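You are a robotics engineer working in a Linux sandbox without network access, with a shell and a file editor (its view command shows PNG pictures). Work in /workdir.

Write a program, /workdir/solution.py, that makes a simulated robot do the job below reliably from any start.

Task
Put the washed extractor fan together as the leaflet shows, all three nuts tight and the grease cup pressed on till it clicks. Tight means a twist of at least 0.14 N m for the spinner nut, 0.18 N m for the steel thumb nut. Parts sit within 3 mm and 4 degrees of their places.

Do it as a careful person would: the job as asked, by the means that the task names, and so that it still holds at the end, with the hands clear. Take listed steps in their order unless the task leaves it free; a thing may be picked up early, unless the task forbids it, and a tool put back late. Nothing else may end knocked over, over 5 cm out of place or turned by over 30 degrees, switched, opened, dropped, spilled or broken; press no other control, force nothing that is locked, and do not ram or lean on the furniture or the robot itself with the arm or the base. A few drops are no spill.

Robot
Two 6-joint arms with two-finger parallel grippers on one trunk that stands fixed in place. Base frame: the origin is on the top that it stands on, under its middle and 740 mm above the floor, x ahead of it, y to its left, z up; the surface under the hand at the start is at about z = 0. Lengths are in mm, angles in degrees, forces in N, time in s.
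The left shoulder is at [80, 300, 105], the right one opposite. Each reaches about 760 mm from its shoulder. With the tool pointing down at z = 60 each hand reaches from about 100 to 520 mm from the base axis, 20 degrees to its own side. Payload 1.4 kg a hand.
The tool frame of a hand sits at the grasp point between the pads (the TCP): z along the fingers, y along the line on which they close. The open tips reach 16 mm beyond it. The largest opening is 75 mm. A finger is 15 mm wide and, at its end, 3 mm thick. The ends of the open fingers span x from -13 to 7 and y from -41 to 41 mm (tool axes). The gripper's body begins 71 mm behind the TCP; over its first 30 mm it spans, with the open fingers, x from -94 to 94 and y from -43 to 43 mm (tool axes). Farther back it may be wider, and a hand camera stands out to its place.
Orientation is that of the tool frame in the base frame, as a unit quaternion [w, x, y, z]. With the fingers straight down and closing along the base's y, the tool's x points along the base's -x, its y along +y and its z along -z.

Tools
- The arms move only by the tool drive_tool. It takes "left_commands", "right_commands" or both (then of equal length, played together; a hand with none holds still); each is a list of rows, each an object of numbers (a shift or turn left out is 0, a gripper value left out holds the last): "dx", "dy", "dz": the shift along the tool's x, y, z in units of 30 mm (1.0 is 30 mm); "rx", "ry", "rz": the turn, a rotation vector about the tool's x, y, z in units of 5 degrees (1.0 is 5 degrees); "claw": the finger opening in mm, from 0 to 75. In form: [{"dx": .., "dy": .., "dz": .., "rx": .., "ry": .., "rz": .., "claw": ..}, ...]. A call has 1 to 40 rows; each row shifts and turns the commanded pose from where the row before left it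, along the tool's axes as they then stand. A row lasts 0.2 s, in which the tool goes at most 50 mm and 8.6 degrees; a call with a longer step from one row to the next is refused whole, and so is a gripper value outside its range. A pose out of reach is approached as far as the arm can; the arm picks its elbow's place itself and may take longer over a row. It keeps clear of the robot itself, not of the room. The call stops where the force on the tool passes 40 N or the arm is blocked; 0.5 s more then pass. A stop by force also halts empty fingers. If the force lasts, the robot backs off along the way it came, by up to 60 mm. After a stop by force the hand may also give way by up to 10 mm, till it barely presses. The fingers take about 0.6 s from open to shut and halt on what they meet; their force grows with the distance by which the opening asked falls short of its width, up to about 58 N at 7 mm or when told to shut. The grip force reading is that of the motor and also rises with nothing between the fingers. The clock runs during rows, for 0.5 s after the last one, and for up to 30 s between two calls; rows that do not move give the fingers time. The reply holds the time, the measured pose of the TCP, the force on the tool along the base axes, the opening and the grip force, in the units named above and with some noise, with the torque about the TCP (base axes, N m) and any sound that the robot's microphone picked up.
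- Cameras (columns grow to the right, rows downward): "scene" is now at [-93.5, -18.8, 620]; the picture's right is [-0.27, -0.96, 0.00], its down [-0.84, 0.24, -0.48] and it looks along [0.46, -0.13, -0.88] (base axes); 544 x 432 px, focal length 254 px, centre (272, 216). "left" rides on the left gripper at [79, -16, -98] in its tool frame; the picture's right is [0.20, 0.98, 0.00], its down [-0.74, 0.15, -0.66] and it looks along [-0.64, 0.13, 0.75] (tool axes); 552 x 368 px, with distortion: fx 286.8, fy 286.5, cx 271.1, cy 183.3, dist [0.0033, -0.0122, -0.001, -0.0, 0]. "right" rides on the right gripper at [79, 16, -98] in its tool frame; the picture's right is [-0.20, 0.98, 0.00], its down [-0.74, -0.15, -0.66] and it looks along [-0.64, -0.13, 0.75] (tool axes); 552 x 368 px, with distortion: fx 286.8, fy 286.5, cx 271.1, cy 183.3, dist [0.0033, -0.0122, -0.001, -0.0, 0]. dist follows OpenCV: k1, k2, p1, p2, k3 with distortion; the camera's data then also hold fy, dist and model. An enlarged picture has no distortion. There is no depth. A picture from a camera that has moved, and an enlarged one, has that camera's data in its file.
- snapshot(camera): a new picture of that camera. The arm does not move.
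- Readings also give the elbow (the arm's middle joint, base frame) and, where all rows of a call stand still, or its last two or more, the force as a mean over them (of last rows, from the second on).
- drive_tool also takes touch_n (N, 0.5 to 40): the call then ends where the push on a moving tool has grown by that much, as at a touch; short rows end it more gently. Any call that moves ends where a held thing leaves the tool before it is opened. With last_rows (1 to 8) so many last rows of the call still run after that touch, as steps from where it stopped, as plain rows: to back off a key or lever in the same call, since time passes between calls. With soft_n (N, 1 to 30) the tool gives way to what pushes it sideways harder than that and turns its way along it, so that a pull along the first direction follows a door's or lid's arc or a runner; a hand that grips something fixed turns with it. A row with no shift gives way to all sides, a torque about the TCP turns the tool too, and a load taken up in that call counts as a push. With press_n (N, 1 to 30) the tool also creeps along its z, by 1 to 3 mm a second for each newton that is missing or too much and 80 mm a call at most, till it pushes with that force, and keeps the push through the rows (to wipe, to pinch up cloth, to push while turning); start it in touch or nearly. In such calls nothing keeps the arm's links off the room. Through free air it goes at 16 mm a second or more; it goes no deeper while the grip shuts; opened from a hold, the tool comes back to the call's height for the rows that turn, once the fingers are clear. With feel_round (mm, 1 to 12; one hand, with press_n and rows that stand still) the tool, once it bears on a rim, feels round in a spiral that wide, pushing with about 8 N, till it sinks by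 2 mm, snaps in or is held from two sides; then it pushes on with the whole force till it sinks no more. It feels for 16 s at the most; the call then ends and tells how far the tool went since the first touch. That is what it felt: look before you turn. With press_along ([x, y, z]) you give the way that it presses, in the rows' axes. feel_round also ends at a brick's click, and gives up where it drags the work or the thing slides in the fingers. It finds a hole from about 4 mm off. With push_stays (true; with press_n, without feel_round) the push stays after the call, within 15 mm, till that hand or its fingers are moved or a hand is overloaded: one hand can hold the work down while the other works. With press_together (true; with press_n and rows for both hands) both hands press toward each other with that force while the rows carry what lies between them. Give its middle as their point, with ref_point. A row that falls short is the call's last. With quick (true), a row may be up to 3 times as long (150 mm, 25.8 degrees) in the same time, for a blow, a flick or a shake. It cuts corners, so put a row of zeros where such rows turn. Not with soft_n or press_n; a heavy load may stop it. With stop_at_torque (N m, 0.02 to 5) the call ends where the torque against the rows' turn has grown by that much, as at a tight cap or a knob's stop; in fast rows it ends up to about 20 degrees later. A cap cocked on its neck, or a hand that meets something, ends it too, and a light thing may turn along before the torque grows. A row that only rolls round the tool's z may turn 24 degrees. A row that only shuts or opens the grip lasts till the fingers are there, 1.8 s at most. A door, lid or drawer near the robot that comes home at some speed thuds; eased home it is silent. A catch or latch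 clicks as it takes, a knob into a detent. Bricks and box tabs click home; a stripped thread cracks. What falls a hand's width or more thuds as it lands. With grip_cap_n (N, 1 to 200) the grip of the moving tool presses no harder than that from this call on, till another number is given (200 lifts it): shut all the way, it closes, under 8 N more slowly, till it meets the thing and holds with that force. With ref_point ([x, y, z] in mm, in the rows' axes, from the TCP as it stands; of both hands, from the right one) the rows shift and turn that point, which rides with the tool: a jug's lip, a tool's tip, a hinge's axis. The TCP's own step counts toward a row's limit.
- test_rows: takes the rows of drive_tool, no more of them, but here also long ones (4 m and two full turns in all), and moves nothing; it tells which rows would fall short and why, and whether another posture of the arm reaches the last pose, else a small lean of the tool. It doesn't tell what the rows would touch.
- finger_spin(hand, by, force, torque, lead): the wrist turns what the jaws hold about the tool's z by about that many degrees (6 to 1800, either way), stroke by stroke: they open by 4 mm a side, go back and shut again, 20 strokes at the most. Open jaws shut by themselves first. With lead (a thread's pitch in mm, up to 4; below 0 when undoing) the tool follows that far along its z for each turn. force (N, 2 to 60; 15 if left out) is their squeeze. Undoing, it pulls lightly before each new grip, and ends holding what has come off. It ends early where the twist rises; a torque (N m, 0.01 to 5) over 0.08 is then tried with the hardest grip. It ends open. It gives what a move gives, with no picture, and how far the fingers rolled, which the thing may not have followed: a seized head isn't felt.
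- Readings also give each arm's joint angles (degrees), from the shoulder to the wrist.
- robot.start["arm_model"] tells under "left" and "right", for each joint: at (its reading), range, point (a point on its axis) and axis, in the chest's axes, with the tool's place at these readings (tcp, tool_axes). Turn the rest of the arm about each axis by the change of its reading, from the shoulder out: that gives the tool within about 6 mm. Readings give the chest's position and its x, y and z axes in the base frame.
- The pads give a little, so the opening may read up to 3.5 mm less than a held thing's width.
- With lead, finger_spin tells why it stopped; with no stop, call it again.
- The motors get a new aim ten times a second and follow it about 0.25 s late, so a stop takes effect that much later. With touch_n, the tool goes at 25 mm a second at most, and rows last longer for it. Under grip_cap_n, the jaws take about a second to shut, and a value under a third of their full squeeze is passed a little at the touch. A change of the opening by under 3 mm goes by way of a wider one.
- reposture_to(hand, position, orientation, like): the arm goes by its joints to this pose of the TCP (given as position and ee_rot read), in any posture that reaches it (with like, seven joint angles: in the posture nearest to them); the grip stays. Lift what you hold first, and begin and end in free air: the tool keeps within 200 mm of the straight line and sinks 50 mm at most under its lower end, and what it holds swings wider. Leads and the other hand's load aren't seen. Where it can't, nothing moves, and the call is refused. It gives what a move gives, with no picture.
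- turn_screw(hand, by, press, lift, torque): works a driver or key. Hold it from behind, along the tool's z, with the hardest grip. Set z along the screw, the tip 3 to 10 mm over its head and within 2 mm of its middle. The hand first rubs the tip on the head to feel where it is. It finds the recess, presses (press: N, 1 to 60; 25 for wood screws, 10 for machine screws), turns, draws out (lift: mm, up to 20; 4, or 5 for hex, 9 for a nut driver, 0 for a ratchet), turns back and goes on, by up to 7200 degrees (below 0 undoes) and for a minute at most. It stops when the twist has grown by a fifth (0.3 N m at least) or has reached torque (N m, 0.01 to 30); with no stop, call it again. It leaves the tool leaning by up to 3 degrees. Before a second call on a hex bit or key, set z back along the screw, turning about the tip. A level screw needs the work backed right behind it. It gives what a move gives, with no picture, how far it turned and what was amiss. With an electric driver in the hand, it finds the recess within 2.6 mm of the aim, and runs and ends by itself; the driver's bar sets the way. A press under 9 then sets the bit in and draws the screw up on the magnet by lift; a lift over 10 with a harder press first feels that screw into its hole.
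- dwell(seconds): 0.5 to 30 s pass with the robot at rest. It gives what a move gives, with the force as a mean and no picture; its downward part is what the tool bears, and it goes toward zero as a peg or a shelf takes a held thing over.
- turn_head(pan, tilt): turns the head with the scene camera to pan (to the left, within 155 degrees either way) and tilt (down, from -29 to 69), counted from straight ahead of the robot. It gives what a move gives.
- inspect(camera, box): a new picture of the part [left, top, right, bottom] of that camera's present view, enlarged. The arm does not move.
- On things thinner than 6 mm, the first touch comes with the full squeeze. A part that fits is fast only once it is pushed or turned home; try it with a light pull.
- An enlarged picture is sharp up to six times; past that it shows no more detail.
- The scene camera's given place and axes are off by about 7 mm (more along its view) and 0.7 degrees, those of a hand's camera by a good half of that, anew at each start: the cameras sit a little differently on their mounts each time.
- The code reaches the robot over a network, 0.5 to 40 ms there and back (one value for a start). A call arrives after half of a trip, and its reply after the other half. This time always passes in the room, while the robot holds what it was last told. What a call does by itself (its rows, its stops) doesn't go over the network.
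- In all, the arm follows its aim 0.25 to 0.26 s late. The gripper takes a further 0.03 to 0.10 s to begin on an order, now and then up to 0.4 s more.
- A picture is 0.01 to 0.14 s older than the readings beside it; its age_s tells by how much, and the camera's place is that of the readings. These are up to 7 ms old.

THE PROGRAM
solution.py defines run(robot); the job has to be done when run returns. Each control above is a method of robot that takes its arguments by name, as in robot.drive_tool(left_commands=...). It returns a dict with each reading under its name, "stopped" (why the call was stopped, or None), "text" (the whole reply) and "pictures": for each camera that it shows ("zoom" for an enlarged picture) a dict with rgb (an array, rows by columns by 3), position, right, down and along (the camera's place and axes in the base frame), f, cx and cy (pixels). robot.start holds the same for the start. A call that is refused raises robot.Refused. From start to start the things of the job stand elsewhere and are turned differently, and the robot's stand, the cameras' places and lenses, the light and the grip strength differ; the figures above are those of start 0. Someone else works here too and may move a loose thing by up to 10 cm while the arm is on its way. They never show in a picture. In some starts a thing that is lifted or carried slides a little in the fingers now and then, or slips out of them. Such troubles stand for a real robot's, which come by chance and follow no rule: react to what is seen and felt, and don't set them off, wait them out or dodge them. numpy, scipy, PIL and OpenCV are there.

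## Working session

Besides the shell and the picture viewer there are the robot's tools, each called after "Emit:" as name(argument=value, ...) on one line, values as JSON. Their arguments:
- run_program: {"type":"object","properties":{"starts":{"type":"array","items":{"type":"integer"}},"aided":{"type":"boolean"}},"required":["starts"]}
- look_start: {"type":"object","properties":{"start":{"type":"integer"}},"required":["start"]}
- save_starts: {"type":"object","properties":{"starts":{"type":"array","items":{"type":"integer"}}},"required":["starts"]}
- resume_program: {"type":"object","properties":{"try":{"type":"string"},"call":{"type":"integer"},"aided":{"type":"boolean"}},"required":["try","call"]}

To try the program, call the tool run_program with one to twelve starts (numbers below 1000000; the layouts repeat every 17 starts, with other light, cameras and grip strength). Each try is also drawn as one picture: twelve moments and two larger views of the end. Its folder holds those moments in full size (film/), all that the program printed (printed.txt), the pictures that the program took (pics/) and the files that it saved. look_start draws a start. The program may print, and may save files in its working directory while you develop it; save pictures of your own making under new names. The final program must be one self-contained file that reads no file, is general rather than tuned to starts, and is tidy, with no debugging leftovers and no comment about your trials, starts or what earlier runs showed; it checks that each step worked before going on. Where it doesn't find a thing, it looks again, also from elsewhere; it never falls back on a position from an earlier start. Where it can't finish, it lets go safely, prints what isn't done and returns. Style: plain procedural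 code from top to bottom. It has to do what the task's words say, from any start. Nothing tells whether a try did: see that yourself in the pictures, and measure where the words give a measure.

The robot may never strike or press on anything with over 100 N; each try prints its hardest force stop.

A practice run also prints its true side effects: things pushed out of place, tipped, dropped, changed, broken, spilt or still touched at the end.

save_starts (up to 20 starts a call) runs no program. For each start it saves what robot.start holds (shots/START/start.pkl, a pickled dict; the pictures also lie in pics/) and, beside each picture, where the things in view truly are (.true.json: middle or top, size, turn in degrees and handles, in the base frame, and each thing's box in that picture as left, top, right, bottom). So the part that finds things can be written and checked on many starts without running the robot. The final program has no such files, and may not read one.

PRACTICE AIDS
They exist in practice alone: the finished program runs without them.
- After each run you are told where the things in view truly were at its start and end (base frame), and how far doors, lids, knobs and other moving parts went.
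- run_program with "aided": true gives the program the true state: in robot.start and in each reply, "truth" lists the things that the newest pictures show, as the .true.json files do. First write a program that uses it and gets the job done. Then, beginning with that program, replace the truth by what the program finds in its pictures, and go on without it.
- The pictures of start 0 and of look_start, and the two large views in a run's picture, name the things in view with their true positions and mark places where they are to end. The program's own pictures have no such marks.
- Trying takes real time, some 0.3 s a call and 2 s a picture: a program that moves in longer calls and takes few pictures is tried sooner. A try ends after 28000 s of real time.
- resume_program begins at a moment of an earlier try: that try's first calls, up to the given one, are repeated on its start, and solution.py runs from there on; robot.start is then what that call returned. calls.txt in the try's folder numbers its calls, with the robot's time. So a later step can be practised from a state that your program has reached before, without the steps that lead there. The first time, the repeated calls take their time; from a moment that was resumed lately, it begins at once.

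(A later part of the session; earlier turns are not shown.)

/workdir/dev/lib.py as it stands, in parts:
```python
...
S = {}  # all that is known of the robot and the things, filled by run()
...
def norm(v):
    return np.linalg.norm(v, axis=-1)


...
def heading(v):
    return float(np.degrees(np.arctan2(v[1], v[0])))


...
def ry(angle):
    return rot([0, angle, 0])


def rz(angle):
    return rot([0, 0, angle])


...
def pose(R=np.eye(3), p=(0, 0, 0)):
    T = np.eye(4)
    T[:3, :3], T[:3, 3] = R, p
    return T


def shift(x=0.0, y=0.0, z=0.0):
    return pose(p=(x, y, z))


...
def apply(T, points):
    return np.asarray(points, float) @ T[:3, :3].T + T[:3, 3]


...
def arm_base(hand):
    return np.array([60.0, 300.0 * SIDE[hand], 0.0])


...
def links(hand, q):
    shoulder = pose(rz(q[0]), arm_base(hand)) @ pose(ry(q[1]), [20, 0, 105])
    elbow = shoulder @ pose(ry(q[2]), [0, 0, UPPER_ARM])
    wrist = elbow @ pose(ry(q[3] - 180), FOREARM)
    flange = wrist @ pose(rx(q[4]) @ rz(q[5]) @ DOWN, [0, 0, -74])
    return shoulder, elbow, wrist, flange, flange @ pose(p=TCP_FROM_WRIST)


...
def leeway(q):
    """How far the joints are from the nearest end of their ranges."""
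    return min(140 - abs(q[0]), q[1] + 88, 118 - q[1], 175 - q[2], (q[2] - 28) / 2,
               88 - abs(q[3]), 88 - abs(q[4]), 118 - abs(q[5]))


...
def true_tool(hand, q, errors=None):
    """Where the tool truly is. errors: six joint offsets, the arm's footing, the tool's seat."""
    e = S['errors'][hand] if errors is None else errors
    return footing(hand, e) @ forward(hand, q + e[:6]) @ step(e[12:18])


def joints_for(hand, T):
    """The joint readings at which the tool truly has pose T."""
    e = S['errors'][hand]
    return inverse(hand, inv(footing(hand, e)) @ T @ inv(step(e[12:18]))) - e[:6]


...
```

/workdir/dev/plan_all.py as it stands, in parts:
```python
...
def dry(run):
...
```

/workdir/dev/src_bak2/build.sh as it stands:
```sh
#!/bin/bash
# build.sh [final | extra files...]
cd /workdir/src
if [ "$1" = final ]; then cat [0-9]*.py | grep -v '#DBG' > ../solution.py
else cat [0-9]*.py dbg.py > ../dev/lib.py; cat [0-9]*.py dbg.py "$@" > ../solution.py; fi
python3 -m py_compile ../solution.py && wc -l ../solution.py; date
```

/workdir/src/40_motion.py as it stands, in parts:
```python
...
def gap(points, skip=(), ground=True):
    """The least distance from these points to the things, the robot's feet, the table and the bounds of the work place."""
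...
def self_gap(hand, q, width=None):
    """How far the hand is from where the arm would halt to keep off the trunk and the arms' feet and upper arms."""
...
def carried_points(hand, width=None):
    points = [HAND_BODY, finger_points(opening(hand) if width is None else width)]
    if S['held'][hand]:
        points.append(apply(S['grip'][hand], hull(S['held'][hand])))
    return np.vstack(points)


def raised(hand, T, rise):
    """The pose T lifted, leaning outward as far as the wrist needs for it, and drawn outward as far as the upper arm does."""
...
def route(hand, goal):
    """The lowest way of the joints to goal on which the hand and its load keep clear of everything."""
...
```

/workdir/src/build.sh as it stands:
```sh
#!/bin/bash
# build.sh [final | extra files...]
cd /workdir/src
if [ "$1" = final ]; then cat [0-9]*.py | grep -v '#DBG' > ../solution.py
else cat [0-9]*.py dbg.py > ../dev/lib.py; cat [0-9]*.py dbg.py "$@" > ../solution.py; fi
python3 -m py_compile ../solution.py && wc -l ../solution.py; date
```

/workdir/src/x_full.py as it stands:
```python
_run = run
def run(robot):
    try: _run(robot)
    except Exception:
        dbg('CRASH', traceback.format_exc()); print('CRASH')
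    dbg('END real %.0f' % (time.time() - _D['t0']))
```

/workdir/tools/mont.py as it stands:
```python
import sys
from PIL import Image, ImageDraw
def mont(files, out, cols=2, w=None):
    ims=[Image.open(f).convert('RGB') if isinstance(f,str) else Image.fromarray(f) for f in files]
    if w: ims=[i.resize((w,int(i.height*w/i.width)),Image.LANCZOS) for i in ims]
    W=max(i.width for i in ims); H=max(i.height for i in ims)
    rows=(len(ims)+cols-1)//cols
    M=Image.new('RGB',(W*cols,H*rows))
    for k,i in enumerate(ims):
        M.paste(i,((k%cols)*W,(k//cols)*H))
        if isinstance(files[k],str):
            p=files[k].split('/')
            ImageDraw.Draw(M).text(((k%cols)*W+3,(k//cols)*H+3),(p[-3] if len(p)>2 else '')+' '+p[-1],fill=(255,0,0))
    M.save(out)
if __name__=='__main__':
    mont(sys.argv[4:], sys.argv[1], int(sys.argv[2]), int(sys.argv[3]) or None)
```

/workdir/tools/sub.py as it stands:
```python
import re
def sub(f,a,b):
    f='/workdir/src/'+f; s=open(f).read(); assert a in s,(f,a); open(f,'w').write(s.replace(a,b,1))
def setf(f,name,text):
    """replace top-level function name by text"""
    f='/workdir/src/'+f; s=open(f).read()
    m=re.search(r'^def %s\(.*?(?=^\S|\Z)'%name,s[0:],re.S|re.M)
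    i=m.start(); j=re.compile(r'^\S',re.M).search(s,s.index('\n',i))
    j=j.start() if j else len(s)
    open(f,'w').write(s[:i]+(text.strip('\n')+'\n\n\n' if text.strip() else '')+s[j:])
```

```bash
cd /workdir/dev; cat > t.py <<'E'
import sys; args=sys.argv[1:]; sys.argv=sys.argv[:1]
import plan_all, lib
from devtools import *
def parts(hand,q):
    shoulder, elbow, wrist, _, tool = links(hand, q)
    arm = np.vstack([np.linspace(elbow[:3, 3], wrist[:3, 3], 6), np.linspace(wrist[:3, 3], apply(tool, [-44, 0, -90]), 4)])
    return 'q',q,'tcp',tool[:3,3],'fore %.0f self %.0f gap %.0f lee %.0f'%(norm(arm[:, :2]).min() - 72,self_gap(hand,q),gap(apply(true_tool(hand,q),carried_points(hand))),leeway(q))
def route2(hand,q):
    try: return route(hand,q)
    except RuntimeError:
        print('route',*parts(hand,S['q'][hand])); print('  to',*parts(hand,q))
        for t in np.linspace(0,1,9): print('    ',*parts(hand,S['q'][hand]*(1-t)+q*t))
        for e in (S['q'][hand],q):
          for r in (20,40,60,100,140):
            try: print('  up',r,*parts(hand,joints_for(hand,raised(hand,true_tool(hand,e),r))))
            except RuntimeError: print('  up',r,'no')
        raise
def raised2(hand,T,r):
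    try: return raised(hand,T,r)
    except RuntimeError:
        for z in (0,12,r): print('raise',z,*parts(hand,joints_for(hand,shift(z=z)@T)))
        raise
plan_all.route=route2; plan_all.raised=raised2
for a in args: plan_all.dry(a)
E
python3 t.py 025_start44 020_start1 025_start42 | sed 's/  */ /g' | cut -c1-150
```

```text
route q [ 0. -25. 85. 72. 0. 0.] tcp [299.74 300. 325.24] fore 228 self 140 gap 168 lee 16
 to q [-81.33 31.46 79.11 72.53 -15.64 65.71] tcp [ 34.49 -86.37 78.3 ] fore 35 self 20 gap 14 lee 15
 q [ 0. -25. 85. 72. 0. 0.] tcp [299.74 300. 325.24] fore 228 self 140 gap 168 lee 16
 q [-10.17 -17.94 84.26 72.07 -1.95 8.21] tcp [319.48 241.32 301.16] fore 234 self 144 gap 166 lee 16
 q [-20.33 -10.89 83.53 72.13 -3.91 16.43] tcp [323.21 177.13 274.99] fore 230 self 152 gap 134 lee 16
 q [-30.5 -3.83 82.79 72.2 -5.86 24.64] tcp [310. 111.84 246.83] fore 217 self 163 gap 125 lee 16
 q [-40.67 3.23 82.05 72.26 -7.82 32.86] tcp [280.07 49.93 216.76] fore 195 self 155 gap 124 lee 16
 q [-50.83 10.28 81.32 72.33 -9.77 41.07] tcp [234.76 -4.33 184.83] fore 165 self 107 gap 90 lee 16
 q [-61. 17.34 80.58 72.4 -11.73 49.28] tcp [176.42 -47.09 151.06] fore 127 self 57 gap 55 lee 16
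 q [-71.16 24.4 79.84 72.46 -13.68 57.5 ] tcp [108.32 -75.21 115.52] fore 82 self 16 gap 5 lee 16
 q [-81.33 31.46 79.11 72.53 -15.64 65.71] tcp [ 34.49 -86.37 78.3 ] fore 35 self 20 gap 14 lee 15
 up 20 q [ 0.06 -21.59 77.11 76.48 -0.04 -0.04] tcp [299.96 300.14 345.14] fore 228 self 144 gap 187 lee 12
 up 40 q [ 0.11 -17.66 68.23 81.43 -0.08 -0.07] tcp [300.19 300.28 365.03] fore 228 self 143 gap 206 lee 7
 up 60 q [ 0.23 -16.45 62.89 82.56 -0.21 -0.08] tcp [300.49 300.42 385.09] fore 228 self 146 gap 219 lee 5
 up 100 q [ 0.49 -12.85 50.53 85.33 -0.49 -0.06] tcp [301.09 300.69 425.18] fore 228 self 145 gap 243 lee 3
 up 140 q [ 0.87 -12.25 43.58 82.68 -0.91 0.07] tcp [301.72 300.96 465.51] fore 228 self 155 gap 243 lee 5
 up 20 q [-81.27 31. 75.26 76.85 -15.64 65.65] tcp [ 34.87 -86.01 98.3 ] fore 35 self 20 gap 14 lee 11
 up 40 q [-81.21 30.9 70.86 81.36 -15.63 65.59] tcp [ 35.24 -85.65 118.3 ] fore 35 self 19 gap 14 lee 7
 up 60 q [-81.15 31.23 65.8 86.11 -15.63 65.53] tcp [ 35.61 -85.28 138.28] fore 35 self 19 gap 14 lee 2
 up 100 q [-80.82 27.99 61.72 84.67 -17.53 65.38] tcp [ 35.44 -101. 178.07] fore 35 self 16 gap 8 lee 3
 up 140 q [-80.49 25.77 57.03 82.74 -19.49 65.57] tcp [ 35.25 -116.78 217.9 ] fore 37 self 13 gap 4 lee 5
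44 20s | spa L15 e3.1 | whe L10 e3.3 | spi FAIL(no clear way for the left arm) | cow L15 e3.2 | gua R25 >t0 L10 e3.3 | thu L10 e3.2 l0:200 | thu L15 e
raise 0 q [-81.45 39.29 73.93 46.42 -12.73 -35.82] tcp [ 120.93 -183.02 28.71] fore 32 self 9 gap 4 lee 23
raise 12 q [-81.44 38.79 72. 48.85 -12.74 -35.84] tcp [ 121.02 -182.75 40.72] fore 32 self 8 gap 10 lee 22
raise 15.79683545264615 q [-81.43 38.66 71.35 49.63 -12.74 -35.84] tcp [ 121.05 -182.67 44.51] fore 32 self 8 gap 11 lee 22
1 16s | spa L25 e3.0 | whe L10 e3.3 | spi L10 e3.1 l0:200 | cow L15 e3.3 | gua R15 e3.3 | thu R25 e3.2 l0:200 | thu FAIL(the left hand cannot rise her
route q [-78.18 53.8 41.72 69.75 6.3 27.15] tcp [ 162.06 -195.82 53.55] fore 48 self 29 gap 21 lee 7
 to q [-68.91 -11.74 102.43 80.72 10.86 66.03] tcp [135.45 81.64 175.69] fore 98 self 49 gap 25 lee 7
 q [-78.18 53.8 41.72 69.75 6.3 27.15] tcp [ 162.06 -195.82 53.55] fore 48 self 29 gap 21 lee 7
 q [-77.02 45.61 49.31 71.12 6.87 32.01] tcp [ 164.66 -168.5 84.71] fore 55 self 55 gap 40 lee 11
 q [-75.86 37.41 56.9 72.49 7.44 36.87] tcp [ 165.49 -137.75 112.13] fore 60 self 59 gap 53 lee 14
 q [-74.7 29.22 64.49 73.86 8.01 41.73] tcp [ 164.5 -104.17 135.28] fore 67 self 39 gap 34 lee 14
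 q [-73.55 21.03 72.08 75.23 8.58 46.59] tcp [161.73 -68.43 153.75] fore 71 self 22 gap 19 lee 13
 q [-72.39 12.84 79.67 76.61 9.15 51.45] tcp [157.26 -31.25 167.2 ] fore 76 self 12 gap 3 lee 11
 q [-71.23 4.64 87.26 77.98 9.72 56.31] tcp [151.23 6.65 175.4 ] fore 83 self 14 gap -13 lee 10
 q [-70.07 -3.55 94.84 79.35 10.29 61.17] tcp [143.87 44.52 178.23] fore 87 self 29 gap 2 lee 9
 q [-68.91 -11.74 102.43 80.72 10.86 66.03] tcp [135.45 81.64 175.69] fore 98 self 49 gap 25 lee 7
 up 20 q [-78.15 55.89 33.17 76.2 6.3 27.12] tcp [ 162.29 -195.68 73.51] fore 48 self 34 gap 41 lee 3
 up 40 q [-78.14 51.6 36.74 73.94 6.35 27.13] tcp [ 162.57 -195.78 94.16] fore 49 self 41 gap 59 lee 4
 up 60 q [-78.12 47.93 39.09 72.25 6.41 27.14] tcp [ 162.85 -195.84 114.8 ] fore 50 self 49 gap 67 lee 6
 up 100 q [-78.1 41.95 41.38 69.95 6.52 27.16] tcp [ 163.37 -195.83 156.09] fore 49 self 49 gap 74 lee 7
 up 140 q [-78.08 37.42 41.24 68.62 6.62 27.16] tcp [ 163.86 -195.67 197.36] fore 49 self 49 gap 69 lee 7
 up 20 q [-68.85 -10.6 96.83 85.17 10.85 65.96] tcp [135.69 81.74 195.66] fore 99 self 49 gap 25 lee 3
 up 40 q [-68.78 -14.45 95.41 84.44 10.84 65.97] tcp [136. 81.66 216.9 ] fore 107 self 55 gap 32 lee 4
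 up 60 q [-68.7 -15.27 91.49 86.18 10.82 65.93] tcp [136.27 81.71 237.5 ] fore 110 self 59 gap 35 lee 2
 up 100 q [-68.52 -18.68 85.61 86.45 10.76 65.88] tcp [136.75 81.94 279.32] fore 116 self 68 gap 44 lee 2
 up 140 q [-68.31 -21.05 79.53 85.88 10.64 65.83] tcp [137.13 82.42 321.1 ] fore 121 self 76 gap 50 lee 2
42 15s | spa FAIL(missing) | whe L10 e3.3 | spi L10 e3.2 l0:200 | cow L15 e3.3 | gua R15 e3.2 | thu L15 FAIL(no clear way for the left arm) | thu L10 
```

```bash
cd /workdir/dev; cat > e.py <<'E'
from sub import *
setf('40_motion.py','raised','''
def raised(hand, T, rise):
    """The pose T lifted, leaning outward as far as the wrist needs for it, and drawn outward as far as the upper arm does."""
    outward, room = rz(heading(T[:3, 3] - arm_base(hand))), self_gap(hand, joints_for(hand, T))
    for least, away, lean in itertools.product((min(room - 1, 9), min(room - 4, 2)), range(0, int(rise) + 1, 8), range(0, 61, 3)):
        lifted = pose(outward @ ry(-lean) @ outward.T @ T[:3, :3], T[:3, 3] + outward @ [away, 0, rise])
        q = joints_for(hand, lifted)
        if leeway(q) > 1.5 and self_gap(hand, q) > least:
            return lifted
    raise RuntimeError('the %s hand cannot rise here' % hand)
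''')
setf('40_motion.py','route','''
def ladder(hand, q, room):
    """The joints q, and those of ever higher poses over them, as far as there is room."""
    rungs = [q]
    for rise in (20, 40, 80, 120, 160, 200, 240, 280):
        try:
            T = raised(hand, true_tool(hand, q), rise)
        except RuntimeError:
            break
        if T[2, 3] > 380 or room(joints_for(hand, T)) < min(room(q) - 3, 8):
            break
        rungs.append(joints_for(hand, T))
    return rungs


def route(hand, goal):
    """The lowest way of the joints to goal on which the hand and its load keep clear of everything, if need be with a detour."""
    start, points = S['q'][hand], carried_points(hand)
    room = lambda q: min(gap(apply(true_tool(hand, q), points)), self_gap(hand, q) + 3)
    up, down, at_ends = ladder(hand, start, room), ladder(hand, goal, room), min(room(start), room(goal))
    heights = sorted(itertools.product(range(len(up)), range(len(down))), key=sum)
    detours = [0] * len(heights) + list(S['chance'].normal(0, [6, 8, 14, 10, 5, 25], (400, 6)))
    best = (-1e9, None)
    for (i, j), detour in zip(itertools.cycle(heights), detours):
        via = (up[i] + down[j]) / 2 + detour
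        if np.any(detour) and leeway(via) < 3:
            continue
        way = np.vstack([np.linspace(end, via, int(abs((end - via) / [2, 2, 2, 2, 5, 5]).max()) + 2) for end in (up[i], down[j])])
        least = 1e9
        for q in S['chance'].permutation(way):
            least = min(least, room(q))
            if least <= best[0]:
                break
        if least > best[0]:
            best = (least, up[1:i + 1] + [via] + down[j::-1])
        if best[0] > 16 or ((len(way) < 11 or np.any(detour)) and best[0] > min(at_ends - 2, 11)):
            return best[1]
    if best[0] < 6:
        raise RuntimeError('no clear way for the %s arm' % hand)
    return best[1]
''')
E
PYTHONPATH=../tools python3 e.py; ../src/build.sh x_full.py; python3 t.py 025_start44 020_start1 025_start42 | sed 's/  */ /g' | cut -c1-250
```

```text
1953 ../solution.py
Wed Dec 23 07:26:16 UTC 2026
route q [-81.42 32.65 83.7 66.71 -15.64 65.8 ] tcp [ 33.96 -86.87 50.25] fore 35 self 21 gap 14 lee 21
 to q [-75.85 33.37 83.45 77.38 -3.28 0.32] tcp [126.17 -2.42 46.59] fore 60 self 53 gap 22 lee 11
 q [-81.42 32.65 83.7 66.71 -15.64 65.8 ] tcp [ 33.96 -86.87 50.25] fore 35 self 21 gap 14 lee 21
 q [-80.72 32.74 83.67 68.05 -14.1 57.62] tcp [ 43.77 -75.35 48.09] fore 38 self 0 gap -11 lee 20
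 q [-80.02 32.83 83.64 69.38 -12.55 49.43] tcp [ 54.18 -63.89 46.39] fore 42 self -18 gap -15 lee 19
 q [-79.33 32.92 83.61 70.71 -11.01 41.25] tcp [ 65.16 -52.61 45.18] fore 45 self -23 gap -14 lee 17
 q [-78.63 33.01 83.57 72.05 -9.46 33.06] tcp [ 76.64 -41.61 44.49] fore 48 self -8 gap -13 lee 16
 q [-77.94 33.1 83.54 73.38 -7.92 24.88] tcp [ 88.57 -30.99 44.3 ] fore 51 self 13 gap -15 lee 15
 q [-77.24 33.19 83.51 74.71 -6.37 16.69] tcp [100.86 -20.87 44.61] fore 54 self 34 gap -7 lee 13
 q [-76.55 33.28 83.48 76.04 -4.83 8.51] tcp [113.42 -11.32 45.39] fore 57 self 42 gap 18 lee 12
 q [-75.85 33.37 83.45 77.38 -3.28 0.32] tcp [126.17 -2.42 46.59] fore 60 self 53 gap 22 lee 11
 up 20 q [-81.36 31.74 80.51 70.84 -15.64 65.74] tcp [ 34.34 -86.51 70.27] fore 34 self 20 gap 14 lee 17
 up 40 q [-81.3 31.14 76.86 75.1 -15.64 65.68] tcp [ 34.72 -86.16 90.27] fore 35 self 20 gap 14 lee 13
 up 60 q [-81.24 30.89 72.7 79.53 -15.63 65.61] tcp [ 35.09 -85.8 110.27] fore 35 self 19 gap 14 lee 8
 up 100 q [-80.88 28.58 67.05 84.64 -16.25 65.28] tcp [ 35.84 -85.23 150.11] fore 35 self 12 gap 8 lee 3
 up 140 q [-80.54 25.59 62.85 83.06 -18.21 65.23] tcp [ 35.66 -100.98 189.91] fore 37 self 9 gap 3 lee 5
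 up 20 q [-75.79 32.42 80.32 81.46 -3.26 0.26] tcp [126.53 -2.07 66.61] fore 61 self 56 gap 42 lee 7
 up 40 q [-75.72 31.79 76.73 85.69 -3.25 0.2 ] tcp [126.89 -1.72 86.62] fore 61 self 61 gap 44 lee 2
 up 60 q [-75.55 25.73 79.14 83.33 -3.45 0.12] tcp [127.33 -1.73 106.66] fore 61 self 61 gap 43 lee 5
 up 100 q [-75.3 20.37 76.03 85.82 -3.67 -0.03] tcp [128.11 -1.37 146.71] fore 63 self 63 gap 44 lee 2
 up 140 q [-74.95 13.46 74.55 85.24 -4.07 -0.18] tcp [128.93 -1.17 186.83] fore 64 self 62 gap 48 lee 3
44 24s | spa L15 e3.1 | whe L10 e3.3 | spi L-15s16 FAIL(no clear way for the left arm) | cow L15 e3.2 | gua R25 >t0 L10 e3.3 | thu L10 e3.2 l0:200 | thu L15 e3.2 l25:145 | cup L10 e3.2
1 14s | spa L25 e3.0 | whe L10 e3.3 | spi L10 e3.1 l0:200 | cow L15 e3.3 | gua R15 e3.3 | thu R25 e3.2 l0:200 | thu L25s9 e3.1 l5:200 | cup L10 e3.1
42 17s | spa FAIL(missing) | whe L10 e3.3 | spi L10 e3.2 l0:200 | cow L15 e3.3 | gua R15 e3.2 | thu L15 e3.1 l0:200 | thu L10 e3.2 l5:200 | cup L10 e3.2
```

```bash
cd /workdir; ls src tools dev; wc -l src/*.py
```

```text
dev:
ba.py
cal2.pkl
d1.py
d2.py
d3.py
d4.py
devtools.py
devutil.py
e.py
e1.py
e2.py
kin.py
lib.py
models0.py
old
p1.py
p2.py
p3.py
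plan_all.py
poses1.pkl
poses2.pkl
s1.py
s2.py
s3.py
s4.py
s5.py
s6.py
s7.py
src_bak1
src_bak2
t.py
t1.py
t10.py
t11.py
t12.py
t13.py
t14.py
t15.py
t16.py
t17.py
t2.py
t3.py
t4.py
t5.py
t6.py
t7.py
t8.py
t9.py
vis0.py

src:
10_geom.py
20_models.py
30_vision.py
40_motion.py
50_calib.py
55_rest.py
60_survey.py
70_handle.py
80_fit.py
90_run.py
build.sh
dbg.py
x_full.py
x_nut.py
x_short.py
x_t6.py

tools:
lg.sh
mont.py
strokes.py
sub.py
sum.sh
  177 src/10_geom.py
  124 src/20_models.py
  244 src/30_vision.py
  329 src/40_motion.py
   94 src/50_calib.py
  116 src/55_rest.py
  216 src/60_survey.py
  244 src/70_handle.py
  231 src/80_fit.py
   83 src/90_run.py
   89 src/dbg.py
    6 src/x_full.py
   12 src/x_nut.py
    6 src/x_short.py
   23 src/x_t6.py
 1994 total
```

```bash
cd /workdir/src; cat 10_geom.py 20_models.py
```

```text
"""Puts the extractor fan together: spacer, wheel, spinner nut, cowl, guard, thumb nuts, grease cup.

Every part is found by fitting its outline to the edges in pictures. The arms' readings are
corrected by a calibration made at the start against the motor plate. Poses are 4 x 4 matrices,
lengths are in mm and angles in degrees.
"""
import itertools
import re

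import cv2
import numpy as np
from numpy.linalg import inv
from scipy.spatial.transform import Rotation

S = {}  # all that is known of the robot and the things, filled by run()

SIDE = {'left': 1.0, 'right': -1.0}
OTHER = {'left': 'right', 'right': 'left'}
UP = np.array([0.0, 0.0, 1.0])
DOWN = np.diag([-1.0, 1.0, -1.0])
TCP_FROM_WRIST = np.array([44.0, 0.0, 166.3])
UPPER_ARM, FOREARM = 264.0, np.array([-60.0, 0.0, 245.0])


# ---------------------------------------------------------------- geometry

def norm(v):
    return np.linalg.norm(v, axis=-1)


def unit(v):
    return np.asarray(v, float) / (norm(v)[..., None] + 1e-12)


def wrap(angle, period=360.0):
    return (angle + period / 2) % period - period / 2


def heading(v):
    return float(np.degrees(np.arctan2(v[1], v[0])))


def rot(vector):
    return cv2.Rodrigues(np.radians(np.asarray(vector, float)))[0]


def rx(angle):
    return rot([angle, 0, 0])


def ry(angle):
    return rot([0, angle, 0])


def rz(angle):
    return rot([0, 0, angle])


def turn_of(T):
    return np.degrees(Rotation.from_matrix(T[:3, :3]).as_rotvec())


def swing(a, b):
    """The shortest rotation that takes direction a to direction b."""
    axis = np.cross(unit(a), unit(b))
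    if norm(axis) < 1e-9:
        axis = np.cross(a, [0.6, 0.8, 0.0]) * 1e-9
    return rot(unit(axis * 1e9) * np.degrees(np.arctan2(norm(axis), unit(a) @ unit(b))))


def tilt_of(T, up=UP):
    return float(np.degrees(np.arccos(np.clip(T[:3, 2] @ up, -1, 1))))


def pose(R=np.eye(3), p=(0, 0, 0)):
    T = np.eye(4)
    T[:3, :3], T[:3, 3] = R, p
    return T


def shift(x=0.0, y=0.0, z=0.0):
    return pose(p=(x, y, z))


def step(x):
    """The pose of a small shift x[:3] and turn x[3:]."""
    return pose(rot(x[3:6]), x[:3])


def apply(T, points):
    return np.asarray(points, float) @ T[:3, :3].T + T[:3, 3]


def blend(A, B, t):
    return pose(A[:3, :3] @ rot(t * turn_of(inv(A) @ B)), A[:3, 3] + t * (B[:3, 3] - A[:3, 3]))


def grid(xs, ys, zs):
    return np.array(list(itertools.product(xs, ys, zs)), float)


def ring(radius, z, count, x=0.0, y=0.0):
    a = np.linspace(0, 2 * np.pi, count, endpoint=False)
    return np.stack([x + radius * np.cos(a), y + radius * np.sin(a), np.full(count, float(z))], 1)


# ---------------------------------------------------------------- the arms' kinematics
# Joints q: swivel, shoulder, elbow, wrist pitch, wrist side lean, roll.

def arm_base(hand):
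    return np.array([60.0, 300.0 * SIDE[hand], 0.0])


def nearest_hands(point):
    return sorted(S['hands'], key=lambda hand: norm(point - arm_base(hand)))


def links(hand, q):
    shoulder = pose(rz(q[0]), arm_base(hand)) @ pose(ry(q[1]), [20, 0, 105])
    elbow = shoulder @ pose(ry(q[2]), [0, 0, UPPER_ARM])
    wrist = elbow @ pose(ry(q[3] - 180), FOREARM)
    flange = wrist @ pose(rx(q[4]) @ rz(q[5]) @ DOWN, [0, 0, -74])
    return shoulder, elbow, wrist, flange, flange @ pose(p=TCP_FROM_WRIST)


def forward(hand, q):
    return links(hand, q)[-1]


def inverse(hand, T):
    """Joints for a tool pose as the motors read it; out of reach, the elbow comes out straight."""
    flange = T[:3, 3] - T[:3, :3] @ TCP_FROM_WRIST - arm_base(hand)
    swivel = heading(flange)
    M = rz(-swivel) @ T[:3, :3] @ DOWN
    pitch = np.arctan2(M[0, 2], M[2, 2])
    out = norm(flange[:2]) + 74 * np.sin(pitch) - 20
    high = flange[2] + 74 * np.cos(pitch) - 105
    fore = norm(FOREARM)
    bend = np.arccos(np.clip((out ** 2 + high ** 2 - UPPER_ARM ** 2 - fore ** 2) / (2 * UPPER_ARM * fore), -1, 1))
    shoulder = np.arctan2(out, high) - np.arctan2(fore * np.sin(bend), UPPER_ARM + fore * np.cos(bend))
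    elbow = bend - np.arctan2(FOREARM[0], FOREARM[2])
    rest = [shoulder, elbow, pitch + np.pi - shoulder - elbow,
            np.arcsin(np.clip(-M[1, 2], -1, 1)), np.arctan2(M[1, 0], M[1, 1])]
    return np.array([swivel, *np.degrees(rest)])


def leeway(q):
    """How far the joints are from the nearest end of their ranges."""
    return min(140 - abs(q[0]), q[1] + 88, 118 - q[1], 175 - q[2], (q[2] - 28) / 2,
               88 - abs(q[3]), 88 - abs(q[4]), 118 - abs(q[5]))


def footing(hand, errors):
    base = pose(p=arm_base(hand))
    return base @ step(errors[6:12]) @ inv(base)


def true_tool(hand, q, errors=None):
    """Where the tool truly is. errors: six joint offsets, the arm's footing, the tool's seat."""
    e = S['errors'][hand] if errors is None else errors
    return footing(hand, e) @ forward(hand, q + e[:6]) @ step(e[12:18])


def joints_for(hand, T):
    """The joint readings at which the tool truly has pose T."""
    e = S['errors'][hand]
    return inverse(hand, inv(footing(hand, e)) @ T @ inv(step(e[12:18]))) - e[:6]


def joints_now(hand):
    return S['q'][hand] + [S['play'][hand], 0, 0, 0, 0, 0]


def tool_now(hand):
    return true_tool(hand, joints_now(hand))


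# ---------------------------------------------------------------- the shapes of things
# circles: (x, y, radius, z); walls: (x, y, radius, foot, top); lines: pairs of points;
# solids, which hide what is behind them: (x, y, inner radius, radius, foot, top).

def rectangle(x0, y0, x1, y1, z):
    corners = [(x0, y0, z), (x1, y0, z), (x1, y1, z), (x0, y1, z)]
    return [(corners[i - 1], corners[i]) for i in range(4)]


def repeated(lines, count):
    return [tuple(np.array(line) @ rz(360 * k / count).T) for k in range(count) for line in lines]


BOARD_TOP, STUD_X = 8.0, 99.0
BLADE = np.array([(24, -11.4, 0), (58, -21, 0), (63, -19.6, 0), (70.5, -7, 0), (68.7, 8.5, 0),
                  (64, 20.3, 0), (59, 20.7, 0), (24, 11.3, 0)]) @ rx(22.7).T + [0, 0, 11]
POSTS = (STUD_X, -STUD_X)
SHAPES = {
    'board': dict(radius=478, height=8, lines=rectangle(-160, -450, 160, 450, 7.5)),
    'leaflet': dict(lines=rectangle(-210, 0, 210, 300, 0)),
    'plate': dict(
        radius=152, height=120,
        circles=[(0, 0, 77.2, 15.2), (0, 0, 33.7, 12.2), (0, 0, 33.7, 31.6), (0, 0, 30, 36),
                 (0, 0, 3.75, 75.4), (0, 0, 2, 90)]
        + [(x, 0, r, z) for x in POSTS for r, z in ((6.35, 12.2), (6.35, 101.5), (2, 120))],
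        walls=[(0, 0, 33.7, 12, 31.6), (0, 0, 3.75, 36, 75.4), (0, 0, 2.9, 76, 88.5)]
        + [(x, 0, r, a, b) for x in POSTS for r, a, b in ((6.35, 12, 101.5), (2.9, 102, 118.5))],
        lines=rectangle(-115, -100, 115, 100, 9.7) + rectangle(-45.1, -97.8, 45.1, -83.1, 12.2),
        solids=[(0, 0, -9, 33.7, 12.2, 31.6), (0, 0, -9, 30, 12, 36), (0, 0, -9, 3.75, 36, 75.4), (0, 0, -9, 2.9, 75, 89)]
        + [(x, 0, -9, r, a, b) for x in POSTS for r, a, b in ((6.35, 12.2, 101.5), (2.9, 101, 119))]),
    'spacer': dict(
        radius=12, height=10,
        circles=[(0, 0, 12, 0.3), (0, 0, 12, 9.5), (0, 0, 5.4, 10), (0, 0, 4.4, 8.8)],
        walls=[(0, 0, 12, 0.5, 9.5)],
        solids=[(0, 0, -9, 12, 0.3, 8.8), (0, 0, 5.4, 12, 0.3, 9.5)]),
    'wheel': dict(
        radius=72, height=32,
        circles=[(0, 0, 20, 29.8), (0, 0, 18, 32), (0, 0, 4.2, 32)],
        walls=[(0, 0, 20, 20, 29.8)],
        lines=repeated([BLADE[i:i + 2] for i in (0, 2, 4, 6)], 5),
        solids=[(0, 0, -9, 20, 0, 29.8), (0, 0, -9, 18, 0, 32)],
        veils=[(x, y, -9, size, 11 - size / 3, 11 + size / 3) for r, size in ((33, 13), (54, 19)) for x, y, _ in ring(r, 0, 5)]),
    'spinner': dict(
        radius=15, height=20,
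        circles=[(0, 0, 14.85, 0.6), (0, 0, 14.65, 15.1), (0, 0, 10, 20.2)],
        walls=[(0, 0, 14.85, 0.6, 14)],
        solids=[(0, 0, -9, 14.7, 0.6, 15.1), (0, 0, -9, 10, 0.6, 20.2)]),
    'cowl': dict(
        radius=82.5, height=90,
        circles=[(0, 0, 80, 0), (0, 0, 80, 90), (0, 0, 78.5, 90)],
        walls=[(0, 0, 80.8, 2, 88)],
        solids=[(0, 0, 78.5, 80, 0, 90)]),
    'guard': dict(
        radius=110, height=20,
        circles=[(0, 0, 85, 4.3), (0, 0, 85, 0), (0, 0, 79, 4.3), (0, 0, 20.3, 20.2), (0, 0, 29.9, 5)]
        + [(x, 0, r, z) for x in POSTS for r, z in ((11, 5), (11, 0), (4, 5))],
        walls=[(0, 0, 22, 5, 18)],
        lines=repeated([((32, y, 4), (77, y, 4)) for y in (-1.5, 1.5)], 8),
        solids=[(0, 0, -9, 22, 0, 18), (0, 0, -9, 20.3, 0, 20.2), (0, 0, 79, 85, 0, 4.3)] + [(x, 0, 4, 11, 0, 5) for x in POSTS],
        veils=[(0, 0, -9, 85, 0, 4.3)]),
    'thumb': dict(
        radius=13, height=16,
        circles=[(0, 0, 12.7, 5.6), (0, 0, 12.7, 16), (0, 0, 3.25, 16), (0, 0, 7, 0)],
        walls=[(0, 0, 12.7, 5.6, 16)],
        solids=[(0, 0, -9, 12.7, 5.6, 16), (0, 0, -9, 7, 0, 16)]),
    'cup': dict(
        radius=27, height=32,
        circles=[(0, 0, 27, 0.4), (0, 0, 27, 28.9), (0, 0, 24, 32), (0, 0, 22.4, 0.4)],
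        walls=[(0, 0, 27, 0.4, 28.9)],
        solids=[(0, 0, -9, 27, 0.4, 28.9), (0, 0, -9, 24, 0.4, 32)]),
}
CAMERA_MOUNT = {'left': pose(rot([-34.36, -28.02, 74.77]), [79.5, -16.2, -97.2]),
                'right': pose(rot([-29.48, -36.3, 96.84]), [79.5, 16.2, -97.7])}
FINGER_TIP = np.array([-0.5, 0.0, 16.0])
FINGER_SLICES = [(-7, 6, 3, 16), (-30, 6, 7.5, -11), (-68, 6, 28, -60), (-75, 6, 28, -75)]  # x from, x to, thickness, z


def finger_shape(hand, opening):
    """The fingers' edges that the hand's camera sees."""
    lines = []
    for side in (1, -1):
        edges = [((5.9, 3.6, 12), (5.8, 7.2, -8)), ((6, 8.9, -14), (6, 23.1, -48)), ((7.6, 0.3, 13.7), (7.6, 1.8, 13.7))]
        if opening / 2 - side * CAMERA_MOUNT[hand][1, 3] > 4:
            edges += [((-8.5, 0, 14), (-42, 1.55, -25)), ((-2.8, 0, 16), (4.2, 0, 16))]
        else:
            edges += [((2.2, 0, 12), (7.4, 2.8, -45))]
        lines += [(np.array(edge) + [-0.1, opening / 2, 0]) * [1, side, 1] for edge in edges]
    return dict(lines=lines)


def finger_blocks(opening):
    """The corners of the convex pieces that make up the two fingers."""
    return [np.array([(x, side * (opening / 2 + y), z) for x0, x1, thick, z in pair for x in (x0, x1) for y in (0, thick)])
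            for side in (1, -1) for pair in zip(FINGER_SLICES, FINGER_SLICES[1:])]


def kind(name):
    return name.split()[0]


def shape_of(name):
    return SHAPES[kind(name)]


def cover(name):
    """A shape that only hides what lies behind it."""
    return dict(veils=shape_of(name)['solids'] + shape_of(name).get('veils', []))


def hull(name):
    shape = shape_of(name)
    if name == 'plate':
        return np.array([a for a, _ in shape['lines'][:4]] + [(x, 0, 120) for x in POSTS])
    radius = 85 if name == 'guard' else shape['radius']
    count = 8 if radius < 30 else 24
    ears = [ring(11, 0, 6, x) for x in POSTS] if name == 'guard' else []
    inner = [ring(r, 0, 16) for r in (20, 45, 65)] if name in ('guard', 'wheel') else []
    return np.vstack([ring(radius, 0, count), ring(radius, shape['height'], count)] + ears + inner)


def middle(name, T):
    return apply(T, [0, 0, shape_of(name)['height'] / 2])
```

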